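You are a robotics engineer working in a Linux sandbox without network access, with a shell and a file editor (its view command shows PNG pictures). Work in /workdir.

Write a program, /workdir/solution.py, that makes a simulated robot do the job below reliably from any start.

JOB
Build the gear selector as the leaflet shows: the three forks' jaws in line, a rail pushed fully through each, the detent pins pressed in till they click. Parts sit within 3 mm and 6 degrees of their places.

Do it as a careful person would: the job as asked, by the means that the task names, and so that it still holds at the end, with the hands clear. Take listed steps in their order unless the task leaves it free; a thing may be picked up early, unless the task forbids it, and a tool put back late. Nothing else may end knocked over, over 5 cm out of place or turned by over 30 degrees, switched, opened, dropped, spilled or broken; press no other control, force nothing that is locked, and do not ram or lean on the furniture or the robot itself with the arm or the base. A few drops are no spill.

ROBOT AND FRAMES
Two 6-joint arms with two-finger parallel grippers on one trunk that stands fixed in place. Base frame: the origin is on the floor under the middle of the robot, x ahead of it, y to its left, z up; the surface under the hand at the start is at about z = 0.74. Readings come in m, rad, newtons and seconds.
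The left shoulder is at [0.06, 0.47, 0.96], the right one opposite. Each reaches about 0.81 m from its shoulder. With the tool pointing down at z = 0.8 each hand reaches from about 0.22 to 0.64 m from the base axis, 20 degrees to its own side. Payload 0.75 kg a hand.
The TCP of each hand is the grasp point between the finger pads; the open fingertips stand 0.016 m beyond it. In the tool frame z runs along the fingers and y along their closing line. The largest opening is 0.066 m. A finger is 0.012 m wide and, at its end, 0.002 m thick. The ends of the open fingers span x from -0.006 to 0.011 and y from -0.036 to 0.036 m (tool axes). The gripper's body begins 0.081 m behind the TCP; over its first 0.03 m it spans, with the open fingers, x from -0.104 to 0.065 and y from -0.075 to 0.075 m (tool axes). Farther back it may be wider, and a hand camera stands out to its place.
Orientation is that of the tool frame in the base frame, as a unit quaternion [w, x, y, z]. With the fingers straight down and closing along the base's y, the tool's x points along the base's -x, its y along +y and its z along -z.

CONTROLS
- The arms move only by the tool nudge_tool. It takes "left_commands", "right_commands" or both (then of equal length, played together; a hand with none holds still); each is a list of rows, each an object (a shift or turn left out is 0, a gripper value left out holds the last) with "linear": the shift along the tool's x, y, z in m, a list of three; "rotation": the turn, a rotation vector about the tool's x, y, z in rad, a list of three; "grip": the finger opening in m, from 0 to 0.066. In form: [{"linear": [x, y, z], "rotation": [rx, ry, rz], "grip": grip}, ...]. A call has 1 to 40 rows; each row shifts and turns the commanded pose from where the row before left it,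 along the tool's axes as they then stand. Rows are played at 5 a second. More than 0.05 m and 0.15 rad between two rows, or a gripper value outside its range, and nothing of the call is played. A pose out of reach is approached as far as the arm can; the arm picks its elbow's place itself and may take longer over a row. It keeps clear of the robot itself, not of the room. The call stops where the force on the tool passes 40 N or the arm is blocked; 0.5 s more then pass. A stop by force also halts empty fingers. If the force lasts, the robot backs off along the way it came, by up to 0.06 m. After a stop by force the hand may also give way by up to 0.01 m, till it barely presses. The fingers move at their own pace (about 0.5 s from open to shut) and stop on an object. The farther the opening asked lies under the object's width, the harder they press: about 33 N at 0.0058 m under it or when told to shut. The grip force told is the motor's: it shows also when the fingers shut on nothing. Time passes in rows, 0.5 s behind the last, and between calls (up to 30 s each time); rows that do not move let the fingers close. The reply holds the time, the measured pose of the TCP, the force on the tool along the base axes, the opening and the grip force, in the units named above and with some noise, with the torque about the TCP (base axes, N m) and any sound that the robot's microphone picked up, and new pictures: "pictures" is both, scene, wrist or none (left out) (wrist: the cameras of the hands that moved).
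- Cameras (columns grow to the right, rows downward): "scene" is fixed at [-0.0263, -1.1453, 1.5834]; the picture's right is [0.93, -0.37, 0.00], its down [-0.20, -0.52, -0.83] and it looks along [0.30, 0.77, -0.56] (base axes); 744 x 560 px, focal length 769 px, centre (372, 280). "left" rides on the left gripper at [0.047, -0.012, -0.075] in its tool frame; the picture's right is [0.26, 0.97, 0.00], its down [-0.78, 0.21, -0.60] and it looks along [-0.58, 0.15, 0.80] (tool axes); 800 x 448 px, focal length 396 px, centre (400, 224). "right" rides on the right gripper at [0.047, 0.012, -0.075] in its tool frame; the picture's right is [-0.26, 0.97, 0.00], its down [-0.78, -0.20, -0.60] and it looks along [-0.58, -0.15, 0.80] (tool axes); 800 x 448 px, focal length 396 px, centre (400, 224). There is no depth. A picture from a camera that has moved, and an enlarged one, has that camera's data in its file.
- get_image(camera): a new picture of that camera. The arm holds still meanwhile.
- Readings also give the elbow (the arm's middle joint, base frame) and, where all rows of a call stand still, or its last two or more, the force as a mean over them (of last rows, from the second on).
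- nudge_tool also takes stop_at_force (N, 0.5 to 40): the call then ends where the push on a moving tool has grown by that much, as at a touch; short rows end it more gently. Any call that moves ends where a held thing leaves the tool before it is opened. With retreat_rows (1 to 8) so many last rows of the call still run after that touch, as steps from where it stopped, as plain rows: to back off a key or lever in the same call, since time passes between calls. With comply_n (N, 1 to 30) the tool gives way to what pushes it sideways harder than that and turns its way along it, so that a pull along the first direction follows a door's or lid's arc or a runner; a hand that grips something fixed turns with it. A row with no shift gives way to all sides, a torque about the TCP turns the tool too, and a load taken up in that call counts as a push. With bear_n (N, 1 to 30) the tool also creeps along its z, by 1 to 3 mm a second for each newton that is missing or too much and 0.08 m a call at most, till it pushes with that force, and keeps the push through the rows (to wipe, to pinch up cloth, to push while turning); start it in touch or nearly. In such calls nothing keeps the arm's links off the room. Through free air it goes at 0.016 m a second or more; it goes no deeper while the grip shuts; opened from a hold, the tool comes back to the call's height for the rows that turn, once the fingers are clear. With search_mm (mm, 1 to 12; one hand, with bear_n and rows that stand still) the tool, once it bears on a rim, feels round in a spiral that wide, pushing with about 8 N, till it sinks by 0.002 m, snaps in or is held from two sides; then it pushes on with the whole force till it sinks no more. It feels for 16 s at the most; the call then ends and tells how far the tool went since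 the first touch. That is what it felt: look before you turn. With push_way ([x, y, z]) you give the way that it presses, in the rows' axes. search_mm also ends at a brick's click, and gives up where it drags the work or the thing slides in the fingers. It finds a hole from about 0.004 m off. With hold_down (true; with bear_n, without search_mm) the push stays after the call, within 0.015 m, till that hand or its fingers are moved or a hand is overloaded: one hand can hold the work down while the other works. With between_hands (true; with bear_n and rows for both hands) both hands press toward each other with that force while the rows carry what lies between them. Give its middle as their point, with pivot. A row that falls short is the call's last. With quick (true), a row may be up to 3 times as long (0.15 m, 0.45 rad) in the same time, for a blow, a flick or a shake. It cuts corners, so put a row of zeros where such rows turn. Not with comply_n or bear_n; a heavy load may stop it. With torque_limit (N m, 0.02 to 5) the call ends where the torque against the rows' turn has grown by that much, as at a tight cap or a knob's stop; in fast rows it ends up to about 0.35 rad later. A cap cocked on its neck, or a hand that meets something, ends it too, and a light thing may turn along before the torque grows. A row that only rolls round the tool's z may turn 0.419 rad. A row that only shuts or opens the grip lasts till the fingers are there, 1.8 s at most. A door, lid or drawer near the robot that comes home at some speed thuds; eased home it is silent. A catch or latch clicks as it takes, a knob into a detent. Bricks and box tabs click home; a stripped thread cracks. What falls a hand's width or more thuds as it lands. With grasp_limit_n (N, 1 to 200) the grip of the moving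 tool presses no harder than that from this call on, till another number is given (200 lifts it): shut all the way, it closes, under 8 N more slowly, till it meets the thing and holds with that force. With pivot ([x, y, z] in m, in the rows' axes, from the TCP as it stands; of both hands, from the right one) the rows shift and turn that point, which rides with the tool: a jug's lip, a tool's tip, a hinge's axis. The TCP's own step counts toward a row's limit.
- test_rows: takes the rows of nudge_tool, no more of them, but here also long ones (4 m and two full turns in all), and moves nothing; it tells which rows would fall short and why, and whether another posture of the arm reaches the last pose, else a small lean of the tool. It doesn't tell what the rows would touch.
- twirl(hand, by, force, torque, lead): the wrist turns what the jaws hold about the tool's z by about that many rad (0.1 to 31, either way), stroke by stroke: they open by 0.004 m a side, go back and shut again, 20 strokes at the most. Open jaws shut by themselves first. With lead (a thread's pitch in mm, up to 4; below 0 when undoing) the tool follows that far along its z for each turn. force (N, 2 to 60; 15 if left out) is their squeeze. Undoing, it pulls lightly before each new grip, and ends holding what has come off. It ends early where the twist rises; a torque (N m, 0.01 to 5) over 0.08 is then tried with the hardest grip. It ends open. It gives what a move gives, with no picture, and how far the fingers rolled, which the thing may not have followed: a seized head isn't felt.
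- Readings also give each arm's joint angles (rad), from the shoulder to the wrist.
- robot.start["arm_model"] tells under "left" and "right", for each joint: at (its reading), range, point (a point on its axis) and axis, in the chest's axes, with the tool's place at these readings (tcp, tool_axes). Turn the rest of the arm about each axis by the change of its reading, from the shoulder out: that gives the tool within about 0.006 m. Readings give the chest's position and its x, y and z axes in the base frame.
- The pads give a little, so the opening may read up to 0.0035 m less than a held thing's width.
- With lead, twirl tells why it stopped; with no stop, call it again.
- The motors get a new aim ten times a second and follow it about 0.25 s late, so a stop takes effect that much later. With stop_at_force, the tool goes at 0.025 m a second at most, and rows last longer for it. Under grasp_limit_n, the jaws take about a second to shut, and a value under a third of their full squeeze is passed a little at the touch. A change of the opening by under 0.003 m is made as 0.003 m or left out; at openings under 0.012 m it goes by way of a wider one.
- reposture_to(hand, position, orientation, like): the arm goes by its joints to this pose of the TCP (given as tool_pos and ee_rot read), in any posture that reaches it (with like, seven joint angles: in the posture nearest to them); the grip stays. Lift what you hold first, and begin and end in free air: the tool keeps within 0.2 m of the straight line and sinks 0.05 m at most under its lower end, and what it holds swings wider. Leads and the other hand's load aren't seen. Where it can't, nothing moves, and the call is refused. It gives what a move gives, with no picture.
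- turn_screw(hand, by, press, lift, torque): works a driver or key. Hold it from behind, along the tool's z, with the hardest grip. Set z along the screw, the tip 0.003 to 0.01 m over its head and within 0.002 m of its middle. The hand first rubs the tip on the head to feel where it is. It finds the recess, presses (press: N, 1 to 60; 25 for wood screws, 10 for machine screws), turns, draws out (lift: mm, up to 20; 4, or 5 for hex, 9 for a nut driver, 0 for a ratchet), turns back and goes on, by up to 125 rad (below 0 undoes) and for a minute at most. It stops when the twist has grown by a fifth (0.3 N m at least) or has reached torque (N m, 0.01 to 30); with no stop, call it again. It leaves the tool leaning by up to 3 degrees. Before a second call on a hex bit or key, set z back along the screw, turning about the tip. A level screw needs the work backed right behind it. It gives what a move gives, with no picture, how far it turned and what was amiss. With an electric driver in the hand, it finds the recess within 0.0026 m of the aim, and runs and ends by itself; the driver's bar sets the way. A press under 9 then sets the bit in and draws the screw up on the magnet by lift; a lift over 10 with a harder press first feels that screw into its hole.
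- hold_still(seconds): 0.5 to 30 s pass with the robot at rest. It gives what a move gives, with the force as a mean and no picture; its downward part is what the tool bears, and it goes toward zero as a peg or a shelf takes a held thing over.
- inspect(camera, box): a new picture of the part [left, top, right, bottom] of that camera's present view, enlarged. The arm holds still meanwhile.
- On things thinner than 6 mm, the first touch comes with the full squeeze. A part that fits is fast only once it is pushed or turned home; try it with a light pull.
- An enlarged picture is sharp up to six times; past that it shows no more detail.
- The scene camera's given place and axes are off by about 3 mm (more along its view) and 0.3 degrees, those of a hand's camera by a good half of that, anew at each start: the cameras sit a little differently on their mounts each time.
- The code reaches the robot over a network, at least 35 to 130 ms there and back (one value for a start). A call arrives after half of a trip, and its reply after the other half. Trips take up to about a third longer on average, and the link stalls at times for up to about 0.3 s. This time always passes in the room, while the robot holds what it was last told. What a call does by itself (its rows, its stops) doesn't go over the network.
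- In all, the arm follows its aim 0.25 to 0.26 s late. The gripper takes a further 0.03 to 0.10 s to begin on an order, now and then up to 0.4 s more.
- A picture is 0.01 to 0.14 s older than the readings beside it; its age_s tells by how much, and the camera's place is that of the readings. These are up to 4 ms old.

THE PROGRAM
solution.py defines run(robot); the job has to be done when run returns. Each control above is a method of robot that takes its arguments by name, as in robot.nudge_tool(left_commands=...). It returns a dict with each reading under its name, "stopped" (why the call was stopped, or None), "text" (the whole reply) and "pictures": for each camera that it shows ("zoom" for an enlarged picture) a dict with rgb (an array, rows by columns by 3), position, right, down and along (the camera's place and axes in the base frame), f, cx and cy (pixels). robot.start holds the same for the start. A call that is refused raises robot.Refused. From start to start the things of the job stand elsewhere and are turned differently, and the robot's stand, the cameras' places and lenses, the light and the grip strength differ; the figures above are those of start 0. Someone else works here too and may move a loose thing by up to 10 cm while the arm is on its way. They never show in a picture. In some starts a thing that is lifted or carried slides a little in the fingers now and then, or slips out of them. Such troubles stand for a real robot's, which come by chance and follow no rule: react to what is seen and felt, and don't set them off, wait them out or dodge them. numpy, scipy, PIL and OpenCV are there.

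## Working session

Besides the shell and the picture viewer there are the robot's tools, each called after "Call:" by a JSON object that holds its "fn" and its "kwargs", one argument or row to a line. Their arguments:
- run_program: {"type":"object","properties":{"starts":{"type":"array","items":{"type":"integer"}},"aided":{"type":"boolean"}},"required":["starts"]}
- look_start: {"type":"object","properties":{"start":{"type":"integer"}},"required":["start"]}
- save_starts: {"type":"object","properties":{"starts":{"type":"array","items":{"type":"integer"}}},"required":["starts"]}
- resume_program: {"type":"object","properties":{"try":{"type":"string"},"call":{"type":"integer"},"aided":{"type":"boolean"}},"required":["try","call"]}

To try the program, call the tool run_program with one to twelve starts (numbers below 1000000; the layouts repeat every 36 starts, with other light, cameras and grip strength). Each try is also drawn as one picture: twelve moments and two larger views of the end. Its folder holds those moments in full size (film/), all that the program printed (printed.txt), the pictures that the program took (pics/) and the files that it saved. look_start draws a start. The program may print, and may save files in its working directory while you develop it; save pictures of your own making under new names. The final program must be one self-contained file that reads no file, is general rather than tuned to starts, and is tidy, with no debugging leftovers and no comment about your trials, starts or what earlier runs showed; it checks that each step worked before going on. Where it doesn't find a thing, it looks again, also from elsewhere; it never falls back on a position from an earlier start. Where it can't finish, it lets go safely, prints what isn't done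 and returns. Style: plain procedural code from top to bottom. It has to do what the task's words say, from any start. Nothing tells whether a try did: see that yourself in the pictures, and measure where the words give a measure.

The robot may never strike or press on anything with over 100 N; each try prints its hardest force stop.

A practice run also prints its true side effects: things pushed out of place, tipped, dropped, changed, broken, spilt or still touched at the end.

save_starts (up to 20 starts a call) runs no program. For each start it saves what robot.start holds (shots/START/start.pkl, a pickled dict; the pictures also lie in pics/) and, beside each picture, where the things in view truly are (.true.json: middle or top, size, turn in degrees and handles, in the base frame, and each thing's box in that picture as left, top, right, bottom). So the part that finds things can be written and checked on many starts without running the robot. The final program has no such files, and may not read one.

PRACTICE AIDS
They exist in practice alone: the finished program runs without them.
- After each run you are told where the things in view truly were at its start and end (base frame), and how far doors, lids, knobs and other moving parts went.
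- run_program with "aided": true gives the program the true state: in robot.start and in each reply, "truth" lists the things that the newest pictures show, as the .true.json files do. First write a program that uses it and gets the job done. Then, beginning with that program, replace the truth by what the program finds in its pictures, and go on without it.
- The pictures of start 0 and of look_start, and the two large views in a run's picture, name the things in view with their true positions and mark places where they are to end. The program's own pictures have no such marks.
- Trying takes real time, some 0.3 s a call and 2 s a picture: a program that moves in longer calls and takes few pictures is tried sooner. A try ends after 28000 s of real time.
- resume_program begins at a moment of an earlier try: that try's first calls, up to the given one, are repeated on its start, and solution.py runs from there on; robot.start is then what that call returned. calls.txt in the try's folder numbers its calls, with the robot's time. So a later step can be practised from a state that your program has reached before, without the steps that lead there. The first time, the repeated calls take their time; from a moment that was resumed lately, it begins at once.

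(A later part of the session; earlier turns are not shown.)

```bash
cd /workdir; sed -n '824,870p;1033,1063p;1104,1170p' runs/034_start179/log.txt | cut -c1-150
```

```text
  view call 1193 right q 0.00 n 0 corr 0.0mm 0.00deg
  view call 1196 scene q 0.63 n 1666 corr 0.6mm 0.02deg
  measure_held 1197 rail q 0.68 n 25 doubt 5.35 [-0.1  0.1  0.6 -0.1  1.   0.4] r0.68
  view call 1199 left q 0.64 n 384 corr 0.1mm 0.04deg
  measure_held 1202 rail q 0.55 n 148 doubt 1.17 [-0.  -0.  -0.2  0.   0.3 -0. ] r0.69 l0.70 l0.41
  view call 1204 left q 0.65 n 369 corr 0.4mm 0.03deg
  measure_held 1207 rail q 0.54 n 269 doubt 1.07 [-0.1 -0.1  0.   0.   0.1 -0.1] r0.69 l0.70 l0.41 l0.71 l0.40
  view call 1209 left q 0.65 n 368 corr 0.2mm 0.04deg
  measure_held 1212 rail q 0.53 n 387 doubt 0.94 [-0.1 -0.1 -0.   0.   0.  -0.1] r0.68 l0.70 l0.41 l0.71 l0.40 l0.70 l0.41
    step 1214 behind 0.0 left 15.5 side [-2.2  0.   0.4] rot [5. 2. 4.] F [-5. -3.  1.] 
    step 1215 behind 0.0 left 12.4 side [-0.4  0.   0.3] rot [7. 1. 2.] F [-5. -2.  0.] 
    step 1216 behind 0.0 left 8.4 side [0.  0.  0.3] rot [7. 1. 0.] F [-4. -2.  0.] 
    step 1217 behind 0.0 left 6.1 side [ 0.1  0.  -0.2] rot [7. 2. 1.] F [-5. -2.  2.] 
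    step 1218 behind 0.0 left 2.9 side [0.6 0.  0.5] rot [ 8.  0. -0.] F [-7. -3. -0.] 
    step 1219 behind 0.0 left -0.2 side [-0.5  0.  -0.3] rot [8. 2. 1.] F [-6. -3.  1.] 
 crept 1219 feed_in left -0.2
    step 1220 behind 0.0 left 130.4 side [-0.3  0.  -0.6] rot [ 7. -1.  4.] F [-6. -5.  1.] 
    step 1221 behind 0.0 left 125.4 side [ 0.2  0.  -0.7] rot [-2.  2.  5.] F [-7. -4. -0.] 
    step 1222 behind 0.0 left 120.1 side [-0.6  0.  -1.3] rot [-2.  4.  3.] F [-6. -3.  1.] 
    step 1223 behind 0.0 left 115.0 side [-0.   0.  -0.9] rot [-2.  2.  5.] F [-6. -4.  0.] 
    step 1224 behind 0.0 left 110.6 side [-0.5  0.  -0.9] rot [-2.  3.  2.] F [-6. -3.  1.] 
    step 1225 behind 0.0 left 105.4 side [-0.2  0.  -1. ] rot [-2.  2.  6.] F [-7. -4.  0.] 
    step 1226 behind 0.0 left 100.2 side [-0.2  0.  -1.1] rot [-2.  2.  5.] F [-6. -5.  0.] 
    step 1227 behind 0.0 left 95.0 side [ 0.   0.  -0.6] rot [-3.  2.  6.] F [-7. -4. -0.] 
    step 1228 behind 0.0 left 90.2 side [-0.   0.  -0.6] rot [-3.  2.  8.] F [-6. -4.  0.] 
    step 1229 behind 0.0 left 85.7 side [-0.6  0.  -0.9] rot [-6.  0. -0.] F [-5. -4.  0.] 
    step 1230 behind 0.0 left 80.8 side [-0.8  0.  -1.1] rot [-6. -2.  2.] F [-6. -4.  2.] 
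    step 1231 behind 0.0 left 75.9 side [-0.4  0.  -0.9] rot [-6. -3.  1.] F [-8. -5. -0.] 
    step 1232 behind 0.0 left 69.8 side [-0.4  0.  -0.5] rot [-6. -4.  3.] F [-7. -4.  1.] 
    step 1233 behind 0.0 left 65.4 side [-0.4  0.  -1.2] rot [-6. -4.  4.] F [-7. -5.  1.] 
    step 1234 behind 0.0 left 60.9 side [-0.3  0.  -1.1] rot [-2. -1.  1.] F [-8. -5.  1.] 
    step 1235 behind 0.0 left 55.8 side [-0.5  0.  -0.9] rot [ 0.  1. -0.] F [-8. -5.  1.] 
    step 1236 behind 0.0 left 51.0 side [-0.5  0.  -1.2] rot [ 0.  1. -2.] F [-7. -5. -1.] 
    step 1237 behind 0.0 left 46.7 side [-0.7  0.  -0.9] rot [-1.  1. -2.] F [-7. -5.  0.] 
    step 1238 behind 0.0 left 41.3 side [-0.6  0.  -0.3] rot [-1.  1. -4.] F [-7. -5. -0.] 
    step 1239 behind 0.0 left 35.7 side [-0.5  0.  -0.4] rot [ 1. -1. -2.] F [-8. -4.  0.] 
    step 1240 behind 0.0 left 30.7 side [-0.5  0.  -0.3] rot [-0.  2. -4.] F [-8. -5.  2.] 
    step 1241 behind 0.0 left 25.1 side [-0.6  0.  -0.4] rot [-0.  3. -5.] F [-8. -6.  2.] 
    step 1242 behind 0.0 left 20.7 side [-0.3  0.  -0.1] rot [ 1.  1. -7.] F [-6. -5. -0.] 
    step 1243 behind 0.0 left 16.2 side [-0.5  0.  -0. ] rot [ 1.  1. -4.] F [-8. -6.  2.] 
    step 1244 behind 0.0 left 10.4 side [-0.6  0.   0.1] rot [ 1.  0. -2.] F [-9. -7.  2.] 
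    step 1245 behind 0.0 left 8.8 side [-0.4  0.   0.1] rot [-3.  2. -1.] F [-10. -10.   6.] 
    step 1246 behind 2.6 left 8.6 side [-0.2  0.  -0.4] rot [-12.   7.  -1.] F [-14. -19.  10.] 
    step 1247 behind 7.3 left 7.5 side [-0.1  0.  -1.5] rot [-21.  12.  -1.] F [-16. -23.  13.] 
 crept 1247 feed_in left 7.5
TROUBLE in set_down 1249 the rail doesn't go in
  view call 1254 right q 0.00 n 0 corr 0.0mm 0.00deg
    step 1514 behind 0.0 left 132.5 side [-0.2  0.   0.3] rot [-4. -5.  3.] F [-5. -6.  1.] 
    step 1515 behind 0.3 left 125.8 side [-0.9  0.   0.4] rot [-4. -4.  8.] F [-6. -2.  0.] 
    step 1516 behind 0.0 left 120.8 side [-0.7  0.  -0.1] rot [ 1. -1.  6.] F [-5. -3. -1.] 
    step 1517 behind 0.0 left 115.5 side [-0.9  0.  -0. ] rot [0. 0. 3.] F [-7. -3. -0.] 
    step 1518 behind 0.0 left 110.5 side [-0.5  0.  -0.1] rot [-0.  1.  7.] F [-6. -3. -0.] 
    step 1519 behind 0.0 left 105.7 side [-0.7  0.  -0.4] rot [0. 1. 3.] F [-6. -2. -0.] 
    step 1520 behind 0.0 left 100.8 side [-1.1  0.   0.2] rot [-1.  2.  3.] F [-6. -3. -1.] 
    step 1521 behind 0.0 left 95.5 side [-0.4  0.  -0.2] rot [-0.  1.  5.] F [-6. -4. -0.] 
    step 1522 behind 0.0 left 90.3 side [-0.7  0.  -0.4] rot [1. 0. 2.] F [-6. -5.  0.] 
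    step 1523 behind 0.0 left 85.7 side [-0.4  0.  -1. ] rot [-1.  2.  5.] F [-6. -4.  0.] 
    step 1524 behind 0.0 left 80.1 side [-0.3  0.  -0.6] rot [-0.  1.  5.] F [-7. -5.  0.] 
    step 1525 behind 0.0 left 75.5 side [-0.5  0.  -1.1] rot [-0.  1.  4.] F [-6. -5. -0.] 
    step 1526 behind 0.0 left 70.5 side [-0.4  0.  -0.7] rot [-1.  1.  7.] F [-6. -5. -0.] 
    step 1527 behind 0.0 left 65.5 side [-0.3  0.  -0.6] rot [-2.  2.  3.] F [-7. -4. -1.] 
    step 1528 behind 0.0 left 60.2 side [-0.2  0.  -1. ] rot [-2.  2.  6.] F [-7. -5. -0.] 
    step 1529 behind 0.0 left 55.3 side [-0.6  0.  -0.9] rot [-2.  2.  5.] F [-7. -6.  1.] 
    step 1530 behind 0.0 left 50.4 side [-0.7  0.  -0.7] rot [-1.  1.  3.] F [-7. -5. -0.] 
    step 1531 behind 0.0 left 45.6 side [-0.5  0.  -0.7] rot [-1.  1.  3.] F [-6. -5.  0.] 
    step 1532 behind 0.0 left 41.1 side [-0.4  0.  -0.8] rot [-1.  0.  8.] F [-7. -5.  0.] 
    step 1533 behind 0.0 left 35.8 side [-0.6  0.  -1. ] rot [-1.  1.  3.] F [-7. -6.  1.] 
    step 1534 behind 0.0 left 30.5 side [-0.5  0.  -1. ] rot [-1.  1.  7.] F [-7. -6.  2.] 
    step 1535 behind 0.0 left 26.0 side [-0.6  0.  -0.8] rot [-3.  3.  4.] F [-7. -6.  1.] 
    step 1536 behind 0.0 left 21.4 side [-0.6  0.  -0.6] rot [-3.  2.  6.] F [-7. -6.  2.] 
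    step 1537 behind 0.0 left 15.8 side [-0.4  0.  -0.4] rot [-0. -1.  4.] F [-6. -7.  2.] 
    step 1538 behind 0.0 left 10.8 side [-0.6  0.  -0.5] rot [-1. -1.  4.] F [-8. -6.  1.] 
    step 1539 behind 0.0 left 9.5 side [-0.3  0.  -0.6] rot [-9.  5.  5.] F [-11. -13.   6.] 
    step 1540 behind 3.0 left 9.4 side [-0.3  0.  -1. ] rot [-18.   9.   6.] F [-15. -20.  11.] 
    step 1541 behind 7.9 left 8.6 side [-0.1  0.  -1.7] rot [-26.  15.   7.] F [-17. -25.  13.] 
 crept 1541 feed_in left 8.6
TROUBLE in set_down 1543 the rail doesn't go in
  view call 1548 right q 0.40 n 44 corr 0.0mm 0.00deg
 grip 1617 right 0 -> 11.2
  view call 1621 right q 0.00 n 0 corr 0.0mm 0.00deg
  view call 1624 scene q 0.63 n 1683 corr 0.5mm 0.02deg
  measure_held 1625 rail q 0.74 n 25 doubt 5.30 [ 0.2 -0.1 -0.5 -0.1 -4.7  0.3] r0.74
  view call 1628 left q 0.70 n 232 corr 0.4mm 0.05deg
  measure_held 1631 rail q 0.57 n 118 doubt 1.50 [ 0.1 -0.1 -0.2  0.1 -0.  -0.2] r0.74 l0.60 l0.41
  view call 1633 left q 0.70 n 240 corr 0.4mm 0.04deg
  measure_held 1636 rail q 0.55 n 223 doubt 1.40 [ 0.2 -0.1 -0.1  0.1  0.1 -0.2] r0.73 l0.61 l0.41 l0.60 l0.43
  view call 1638 left q 0.70 n 236 corr 0.5mm 0.04deg
  measure_held 1641 rail q 0.54 n 319 doubt 1.32 [-0.  -0.1 -0.1  0.   0.1 -0.1] r0.72 l0.61 l0.41 l0.60 l0.43 l0.61 l0.42
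    step 1643 behind 0.0 left 13.3 side [ 0.9  0.  -0.7] rot [-0.  2. -2.] F [-5. -2.  0.] 
    step 1644 behind 0.0 left 10.5 side [-0.2  0.  -0.4] rot [-1.  3. -0.] F [-5. -2.  0.] 
    step 1645 behind 0.0 left 7.3 side [0.2 0.  0.4] rot [-0.  2. -2.] F [-5. -2.  0.] 
    step 1646 behind 0.0 left 3.8 side [-0.6  0.  -0.3] rot [-0.  5. -1.] F [-5. -2.  0.] 
    step 1647 behind 0.0 left 1.0 side [0.2 0.  0.3] rot [ 0.  4. -1.] F [-5. -3.  0.] 
    step 1648 behind 0.0 left 0.6 side [-0.1  0.  -0. ] rot [-0.  3.  1.] F [-5. -2.  0.] 
    step 1649 behind 0.0 left -0.9 side [-0.3  0.   0.1] rot [-0.  5. -1.] F [-4. -2. -0.] 
 crept 1649 feed_in left -0.9
    step 1650 behind 0.0 left 130.9 side [-0.4  0.  -0.2] rot [-1.  3.  2.] F [-6. -4.  2.] 
    step 1651 behind 0.0 left 124.9 side [-0.5  0.  -0.1] rot [-1.  3.  3.] F [-5. -2.  2.] 
    step 1652 behind 0.0 left 119.4 side [-0.6  0.  -0.4] rot [0. 4. 1.] F [-6. -3.  1.] 
    step 1653 behind 0.0 left 115.6 side [-0.6  0.  -0. ] rot [-1.  3. -0.] F [-4. -3.  1.] 
    step 1654 behind 0.0 left 109.4 side [-0.6  0.  -0.4] rot [-1.  3.  0.] F [-5. -2.  0.] 
    step 1655 behind 0.0 left 104.5 side [-0.6  0.  -0.8] rot [0. 3. 2.] F [-5. -3.  2.] 
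    step 1656 behind 0.0 left 100.2 side [-0.9  0.  -0.8] rot [-1.  4.  1.] F [-5. -3.  1.] 
    step 1657 behind 0.0 left 95.0 side [-0.4  0.  -0.8] rot [-1.  4.  1.] F [-6. -4.  1.] 
    step 1658 behind 0.0 left 90.0 side [-0.4  0.  -0.7] rot [-1.  3.  1.] F [-6. -4.  2.] 
    step 1659 behind 0.0 left 85.2 side [-0.4  0.  -0.8] rot [-1.  3.  0.] F [-6. -3.  1.] 
    step 1660 behind 0.0 left 80.6 side [-0.1  0.  -0.4] rot [-2.  1.  2.] F [-5. -4.  0.] 
    step 1661 behind 0.0 left 74.4 side [ 0.1  0.  -0.7] rot [-1. -0.  3.] F [-6. -4.  2.] 
    step 1662 behind 0.0 left 69.6 side [-0.1  0.  -1. ] rot [-1. -0.  4.] F [-6. -4.  1.] 
    step 1663 behind 0.0 left 65.0 side [ 0.2  0.  -0.7] rot [-2. -2.  7.] F [-7. -3.  2.] 
    step 1664 behind 0.0 left 59.7 side [ 0.1  0.  -0.8] rot [-2. -1.  5.] F [-5. -4.  1.] 
    step 1665 behind 0.0 left 55.2 side [-0.1  0.  -0.6] rot [-2.  0. -0.] F [-7. -4. -0.] 
    step 1666 behind 0.0 left 49.2 side [ 0.3  0.  -0.8] rot [-1. -4.  7.] F [-7. -4.  2.] 
    step 1667 behind 0.0 left 44.9 side [-0.1  0.  -0.7] rot [-2. -2.  2.] F [-5. -4.  1.] 
    step 1668 behind 0.0 left 39.5 side [ 0.1  0.  -1.1] rot [-2. -3.  7.] F [-7. -4.  0.] 
    step 1669 behind 0.0 left 34.6 side [ 0.1  0.  -0.8] rot [-2. -3.  4.] F [-7. -4.  1.] 
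    step 1670 behind 0.0 left 29.2 side [ 0.2  0.  -0.6] rot [-2. -3.  6.] F [-7. -5.  2.] 
    step 1671 behind 0.0 left 23.8 side [ 0.   0.  -0.6] rot [-1. -3.  3.] F [-7. -6.  3.] 
    step 1672 behind 0.0 left 19.7 side [-0.   0.  -0.5] rot [-2. -3.  6.] F [-7. -6.  3.] 
    step 1673 behind 0.0 left 14.0 side [ 0.   0.  -0.7] rot [-1. -2.  4.] F [-8. -7.  4.] 
    step 1674 behind 0.0 left 9.6 side [-0.1  0.  -0.6] rot [-2. -2.  4.] F [-10.  -9.   5.] 
    step 1675 behind 0.0 left 9.5 side [-0.1  0.  -0.8] rot [-8.  1.  6.] F [-12. -14.   8.] 
    step 1676 behind 4.9 left 9.3 side [ 0.1  0.  -1.2] rot [-16.   6.   8.] F [-18. -23.  14.] 
 crept 1676 feed_in left 9.3
  view call 1679 right q 0.55 n 29 corr 0.0mm 0.00deg
  view call 1682 scene q 0.64 n 1380 corr 0.6mm 0.02deg
  measure_held 1683 rail q 0.66 n 23 doubt 7.09 [-0.2  0.2  0.1 -0.   1.8  0.1] r0.66
  view call 1685 left q 0.55 n 778 corr 0.4mm 0.05deg
  measure_held 1688 rail q 0.48 n 179 doubt 1.38 [-0.3 -0.3 -0.   0.1  0.6 -0.2] r0.69 l0.57 l0.37
  view call 1690 left q 0.60 n 670 corr 0.3mm 0.05deg
  measure_held 1693 rail q 0.48 n 267 doubt 0.43 [ 0.4  0.4  0.2 -0.2 -0.5  0.6] r0.66 l0.56 l0.36 l0.54 l0.46
  view call 1695 left q 0.59 n 673 corr 0.2mm 0.03deg
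  measure_held 1698 rail q 0.47 n 358 doubt 0.36 [ 0.2  0.  -0.1 -0.  -0.   0. ] r0.69 l0.56 l0.36 l0.52 l0.47 l0.50 l0.44
    step 1700 behind 0.0 left 26.8 side [-0.1  0.   1. ] rot [-3.  2. -5.] F [-5. -3.  1.] 
    step 1701 behind 0.0 left 21.2 side [0.2 0.  0.6] rot [-3.  1.  1.] F [-5. -5.  1.] 
    step 1702 behind 0.0 left 16.7 side [-0.1  0.   0.6] rot [-3.  2. -2.] F [-5. -6.  1.] 
    step 1703 behind 0.0 left 11.0 side [0.2 0.  0.4] rot [-3.  1. -1.] F [-6. -5.  1.] 
    step 1704 behind 0.0 left 5.1 side [0.1 0.  0.3] rot [-3.  3.  0.] F [-5. -5.  2.] 
    step 1705 behind 0.0 left 0.5 side [0.  0.  0.4] rot [-3.  2.  2.] F [-6. -6.  2.] 
    step 1706 behind 0.0 left 0.3 side [0.1 0.  0.4] rot [-3.  2.  0.] F [-6. -5.  1.] 
    step 1707 behind 0.6 left -1.1 side [0.3 0.  0.7] rot [-2.  1. -0.] F [-6. -6.  3.] 
 crept 1707 feed_in left -1.1
 grip 1709 right 22 -> 22.2
  view call 1714 scene q 0.61 n 2358 corr 0.4mm 0.02deg
  view call 1719 right q 0.70 n 862 corr 0.5mm 0.08deg
```

```bash
cd /workdir; cat src/20_models.py
```

```text
# ------------------------------------------------------------------------------------------------ models
# An edge sample has six rows: its place, its direction, the normals of the two faces that meet there, the
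# side that is known to be brighter, and (1, 0, 0) if it shows only as an outline.

NOTHING = np.zeros(3)


def line_edges(a, b, normals=(NOTHING, NOTHING), bright=NOTHING, smooth=False, trim=0.0, step=3.0):
    a, b = np.array(a, float), np.array(b, float)
    length = norm(b - a)
    count = max(1, round((length - 2 * trim) / step))
    spots = trim + (np.arange(count) + 0.5) / count * (length - 2 * trim)
    return [(a + s * unit(b - a), unit(b - a), *normals, bright, smooth * X) for s in spots]


def circle_edges(middle, normal, radius, bright=0, count=16):
    rays = [np.cos(a) * X + np.sin(a) * np.cross(normal, X) for a in np.arange(count) * 2 * np.pi / count]
    return [(middle + radius * r, np.cross(normal, r), normal, normal, bright * r, NOTHING) for r in rays]


def rectangle_edges(x0, x1, y0, y1, z, bright=0, trim=2.0):
    corners = [(x0, y0, z), (x1, y0, z), (x1, y1, z), (x0, y1, z)]
    return [e for k, out in enumerate((-Y, X, Y, -X))
            for e in line_edges(corners[k], corners[(k + 1) % 4], bright=bright * out, trim=trim)]


def loft_edges(rings, step=2.0):
    """The convex edges of a solid that runs through rings of corners, counterclockwise about its axis."""
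    rings = np.array(rings, float)
    ahead = np.roll(rings, -1, axis=1)
    axis = unit(rings[-1].mean(0) - rings[0].mean(0))
    sides = unit(np.cross(ahead[:-1] - rings[:-1], rings[1:] - rings[:-1]))
    faces = np.concatenate([[0 * rings[0] - axis], sides, [0 * rings[0] + axis]])
    found = []
    for k, m in np.ndindex(rings.shape[:2]):
        found.append((rings[k, m], ahead[k, m], faces[k, m], faces[k + 1, m], -1))
        if k < len(sides):
            found.append((rings[k, m], rings[k + 1, m], sides[k, m - 1], sides[k, m], 1))
    return [e for a, b, n1, n2, sense in found if sense * np.cross(n1, n2) @ (b - a) > 1e-6
            for e in line_edges(a, b, (n1, n2), smooth=n1 @ n2 > 0.9, step=step)]


def slab_edges(outline, half):
    """A solid with this outline in x and z, reaching so far to both sides in y."""
    return loft_edges([[(x, y, z) for x, z in outline] for y in (half, -half)])


def round_edges(profile, step=2.0):
    """A solid of revolution about z from its (z, radius) corners."""
    angles = np.arange(24) * 2 * np.pi / 24
    return loft_edges([np.c_[r * np.cos(angles), r * np.sin(angles), 0 * angles + z] for z, r in profile], step)


def make_model(edges, boxes, core=1.0, **more):
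    """The boxes hold the thing; shrunk, and narrowed to the core of a round thing, they hide what is behind.

    A part also has a middle, a key point that goes in first, and details (place, radius) worth a close look.
    """
    boxes = np.concatenate(boxes)
    screens = boxes.copy()
    screens[:, 4] = np.maximum(screens[:, 4] * (core, core, 1) - 0.4, 0.1)
    return Record(edges=np.array(edges), boxes=boxes, screens=screens, **more)


FLOOR, BORE_HEIGHT, BRIDGE_TOP, POCKET_TOP, RACK_HEIGHT = 20.0, 40.0, 60.0, 28.0, 21.5
WALL_FACE, PIN_ROW = -101.8, 70.0
LANES = (-38.0, 0.0, 38.0)
POCKET_ROWS = (22.0, -20.0, -62.0)


def fixture_model():
    """The housing on its plate, with the three racks beside it."""
    edges, boxes = [], []

    def block(x0, x1, y0, y1, z0, z1, trim=2.0, foot=0, posts=False):
        boxes.append(box(x0, x1, y0, y1, z0, z1))
        edges.extend(rectangle_edges(x0, x1, y0, y1, z1, trim=trim))
        if foot is not None:
            edges.extend(rectangle_edges(x0, x1, y0, y1, max(z0, 0.5), foot, trim))
        for x, y in product((x0, x1), (y0, y1)) if posts else ():
            edges.extend(line_edges((x, y, z0), (x, y, z1), trim=trim))

    def pocket(x0, x1, y0, y1, z0, z1, wall=3.0):
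        edges.extend(rectangle_edges(x0, x1, y0, y1, z1) + rectangle_edges(x0, x1, y0, y1, z0)
                     + rectangle_edges(x0 + wall, x1 - wall, y0 + wall, y1 - wall, z1 - 1.2, trim=1.5))
        boxes.extend([box(x0, x0 + wall, y0, y1, z0, z1), box(x1 - wall, x1, y0, y1, z0, z1),
                      box(x0, x1, y0, y0 + wall, z0, z1), box(x0, x1, y1 - wall, y1, z0, z1)])

    block(-75.8, 75.8, -121.8, 121.8, 0, 12.1, foot=1, posts=True)
    block(-64, 64, -107.1, 101.1, 12.1, 19.9, trim=6, foot=-1)
    block(-57.9, 57.9, WALL_FACE, -88.2, FLOOR, 54.8, trim=4, posts=True)
    block(-57.9, 57.9, 82.8, 95.8, FLOOR, 60.1, trim=4, posts=True)
    block(-57.9, 57.9, 58, 82.8, 49.2, 60.1, trim=4, posts=True)
    for side in (-1, 1):
        block(*sorted((side * 57.5, side * 60.6)), -88.2, 82.8, FLOOR, 29.8, trim=4)
        for y in (-114, 114):
            edges += circle_edges(np.array([side * 68, y, 14.8]), Z, 4.0, -1, 8)
        for y in (-60, 55):
            edges += circle_edges(np.array([side * 70, y, 18.9]), Z, 3.0, 0, 8)
            boxes.append(box(side * 62, side * 75, y - 6, y + 6, 12, 19))
    for x in LANES:
        edges += circle_edges(np.array([x, PIN_ROW, 59.4]), Z, 6.1, 1)
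        for y, normal in ((WALL_FACE, -Y), (-88.2, Y), (95.8, Y)):
            edges += circle_edges(np.array([x, y, BORE_HEIGHT]), normal, 7.6)
    for (x0, x1), y in zip(((-57.2, -4.7), (-19.2, 19.2), (4.7, 57.2)), POCKET_ROWS):
        pocket(x0, x1, y - 15.3, y + 15.3, FLOOR, POCKET_TOP)

    block(1, 169, 173.1, 247, 0, 4.1, foot=None)
    for x, y1 in ((25, 225.8), (85, 240.3), (145, 240.3)):
        pocket(x - 15.5, x + 15.5, 187, y1, 4.1, 12.5)
    for x, y in product((55, 115), (179, 239)):
        edges += circle_edges(np.array([x, y, 6.8]), Z, 3.2, 0, 6)
    block(-68.1, -32, 153.1, 297.2, 0, 16, trim=3, posts=True)
    for y in (177, 225, 273):
        edges += circle_edges(np.array([-50, y, 16]), Z, 6.5, 1)
    block(70, 190, -340, -190, 0, 3.8, foot=None)
    for y in (-213, -317.3):
        boxes.append(box(72, 188, y - 5, y + 5, 3.8, 16))
        for x0, x1 in ((72, 81.2), (94.8, 123.2), (136.8, 165.2), (178.8, 188)):
            block(x0, x1, y - 5, y + 5, 16, 21.3, trim=1, foot=None)
    return make_model(edges, boxes)


def fork_model(crank):
    """Origin under the hub, y along the bore, z up; the jaws stand crank mm towards x."""
    edges = slab_edges([(-15.9, 0), (15.9, 0), (15.9, 23.7), (12, 32), (-12, 32), (-15.9, 23.7)], 11.6)
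    boxes = [box(-16, 16, -11.7, 11.7, 0, 24), box(-12, 12, -11.7, 11.7, 24, 32)]
    for side in (-1, 1):
        edges += circle_edges(np.array([0, side * 11.6, BORE_HEIGHT - FLOOR]), side * Y, 7.8)
        x0, x1 = sorted((crank + side * 28.2, crank + side * 38.8))
        edges += slab_edges([(x0, 92.4), (x1, 92.4), (x1, 109.9), (x0, 109.9)], 6.0)
        boxes.append(box(x0, x1, -6, 6, 92.4, 110))
    arc = np.linspace(-84, 84, 13) * DEG
    edges += slab_edges([(crank + r * np.sin(a), 96.1 - r * np.cos(a)) for r, angles in ((38, arc), (30, arc[::-1])) for a in angles], 5.0)
    boxes += [carry_boxes(shift(crank, 0, 96.1) @ turn(1, -a), box(-8, 8, -5, 5, -38, -30)) for a in arc[1::2]]
    if crank:
        edges += slab_edges([(-12, 32), (12.5, 32), (31.3, 58.7), (9.5, 71.7)], 5.0)
        edges += slab_edges([(15.9, 0), (31, 0), (31, 7.2), (15.9, 7.2)], 11.6)
        boxes += [carry_boxes(shift(0.5, 0, 32) @ turn(1, 30 * DEG), box(-11, 11, -5, 5, -5, 38)), box(16, 31, -11.7, 11.7, 0, 7.2)]
    else:
        edges += slab_edges([(-10.8, 32), (10.8, 32), (10.8, 61), (-10.8, 61)], 5.0)
        boxes.append(box(-10.8, 10.8, -5, 5, 32, 62))
    edges = np.array(edges)
    outside = [box_distance(edges[:, 0] + edges[:, k], np.concatenate(boxes)) > 0.1 for k in (2, 3)]
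    middle = np.array([crank * 0.7, 0, 58])
    return make_model(edges[outside[0] & outside[1]], boxes, round=False, middle=middle, key=NOTHING, details=[(middle, 72)])


RAIL_LENGTH, KNOB_LENGTH, PIN_LENGTH, HEAD_LENGTH = 225.0, 25.0, 27.5, 12.0


def rail_model():
    """Origin at the knob's free end, z towards the tip."""
    profile = [(0, 7.5), (1.5, 9), (KNOB_LENGTH - 1, 9), (KNOB_LENGTH, 8), (KNOB_LENGTH, 6), (191.5, 6), (194.5, 4.2), (198.5, 4.2),
               (201.5, 6), (RAIL_LENGTH - 6, 6), (RAIL_LENGTH, 3.5)]
    return make_model(round_edges(profile, 3.0), [box(-9, 9, -9, 9, 0, KNOB_LENGTH), box(-6, 6, -6, 6, KNOB_LENGTH, RAIL_LENGTH)],
                      core=0.75, round=True, middle=RAIL_LENGTH / 2 * Z, key=RAIL_LENGTH * Z, details=[(32 * Z, 45), (193 * Z, 45)])


def pin_model():
    """Origin on top of the head, z towards the tip."""
    profile = [(0, 8), (1, 9), (HEAD_LENGTH, 9), (HEAD_LENGTH, 6), (23.5, 6), (24.5, 5)]
    return make_model(round_edges(profile, 1.0), [box(-9, 9, -9, 9, 0, HEAD_LENGTH), box(-6, 6, -6, 6, HEAD_LENGTH, PIN_LENGTH - 2)],
                      core=0.75, round=True, middle=10.0 * Z, key=PIN_LENGTH * Z, details=[(12 * Z, 30)])


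def leaflet_model():
    """Origin in the middle of the card's lower edge, x away from the reader."""
    lean = turn(1, 30 * DEG)
    card = lean @ turn(1, -90 * DEG)
    edges = np.array(rectangle_edges(6, 303, -210, 210, 2, bright=-1, trim=5))[::2] @ card[:3, :3].T
    return make_model(edges, [carry_boxes(lean, box(-1, 40, -213, 213, 0, 306)), box(30, 195, -213, 213, 0, 60)])


LEAFLET = leaflet_model()
FIXTURES = fixture_model()
MODELS = {"cranked fork": fork_model(38.0), "straight fork": fork_model(0.0), "rail": rail_model(), "pin": pin_model()}
KNOB = Record(edges=MODELS["rail"].edges[MODELS["rail"].edges[:, 0, 2] <= KNOB_LENGTH], screens=MODELS["rail"].screens)


# A finger's section at some z of the tool: its x from and to, and its two faces beyond the opening.
FINGER_PROFILE = np.array([(-72, -21, 22, 8, 30), (-46, -28, 30, 6, 30), (-33, -23, 21, 5, 25), (-20, -17, 17.5, 3.5, 18),
                           (0, -9, 13, 0.5, 8), (16, -3, 9.5, 0, 3)])
HAND_BOXES = np.concatenate([box(-19, 19, -76, 76, -98, -72), box(19, 63, -27, 27, -96, -72), box(-107, -35, -22, 22, -136, -96),
                             box(-35, 15, -22, 22, -131, -98), box(-32, 32, -32, 32, -225, -131)])
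LINK_BOXES = (box(-70, 70, -70, 70, -130, 30), box(-45, 45, -45, 45, 0, UPPER_ARM + 20), box(-32, 32, -32, 32, -20, FOREARM))


def finger_section(z):
    return [np.interp(z, FINGER_PROFILE[:, 0], column) for column in FINGER_PROFILE[:, 1:].T]


def finger_boxes(opening):
    """The fingers in the tool frame, in slices from the tip to the root."""
    boxes, levels = [], (16, 10, 3, -5, -14, -24, -35, -48, -72)
    for side, (z0, z1) in product((-1, 1), zip(levels, levels[1:])):
        x0, x1, inner, outer = finger_section(max(z1, -46))
        boxes.append(box(x0, x1, side * (opening / 2 + inner - 1), side * (opening / 2 + outer), z0, z1))
    return np.concatenate(boxes)


def arm_boxes(hand, q=None):
    frames = links(hand, posture(hand) if q is None else q)
    gripper = np.concatenate([HAND_BOXES, finger_boxes(S.arm[hand].opening)])
    return np.concatenate([carry_boxes(S.base @ T, b) for T, b in zip(frames[:3] + frames[4:], LINK_BOXES + (gripper,))])
```

```bash
cd /workdir; for f in runs/03[1-4]*/log.txt; do echo -n "$(basename $(dirname $f)): "; awk '/^MOVE/{k=$3; r=($0~/RELAY/)} /^PUSH_RAIL/{k="push"} /^PRESS/{k=""} /crept.*feed_in/{ if ((k=="rai"&&!r || k=="push") && $5+0>3) printf "%s%s@%s ", substr(k,1,1),$5,$2 }' $f; echo; done
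```

```text
031_start100: 
031_start101: r23.0@742 
031_start102: 
031_start103: 
032_start117: r23.6@697 
032_start118: p56.5@660 
032_start119: 
032_start120: 
032_start123: r133.1@472 r24.8@700 
032_start125: r107.7@856 
032_start126: 
032_start127: r106.8@678 r109.3@737 r109.0@773 
032_start128: 
032_start131: 
033_start122: 
033_start132: 
033_start133: r22.4@783 
033_start134: r19.6@839 
033_start135: 
033_start136: 
033_start140: 
033_start141: 
033_start142: 
033_start143: 
034_start144: 
034_start145: 
034_start146: 
034_start147: 
034_start148: 
034_start159: r24.6@599 
034_start163: r23.1@812 
034_start167: r5.2@1218 r12.2@1323 
034_start170: 
034_start173: 
034_start179: r133.5@589 r133.5@623 r133.5@656 r133.3@1123 r133.4@1155 r133.5@1190 r7.5@1247 r133.5@1417 r133.3@1449 r133.7@1483 r8.6@1541 r9.3@1676 
```

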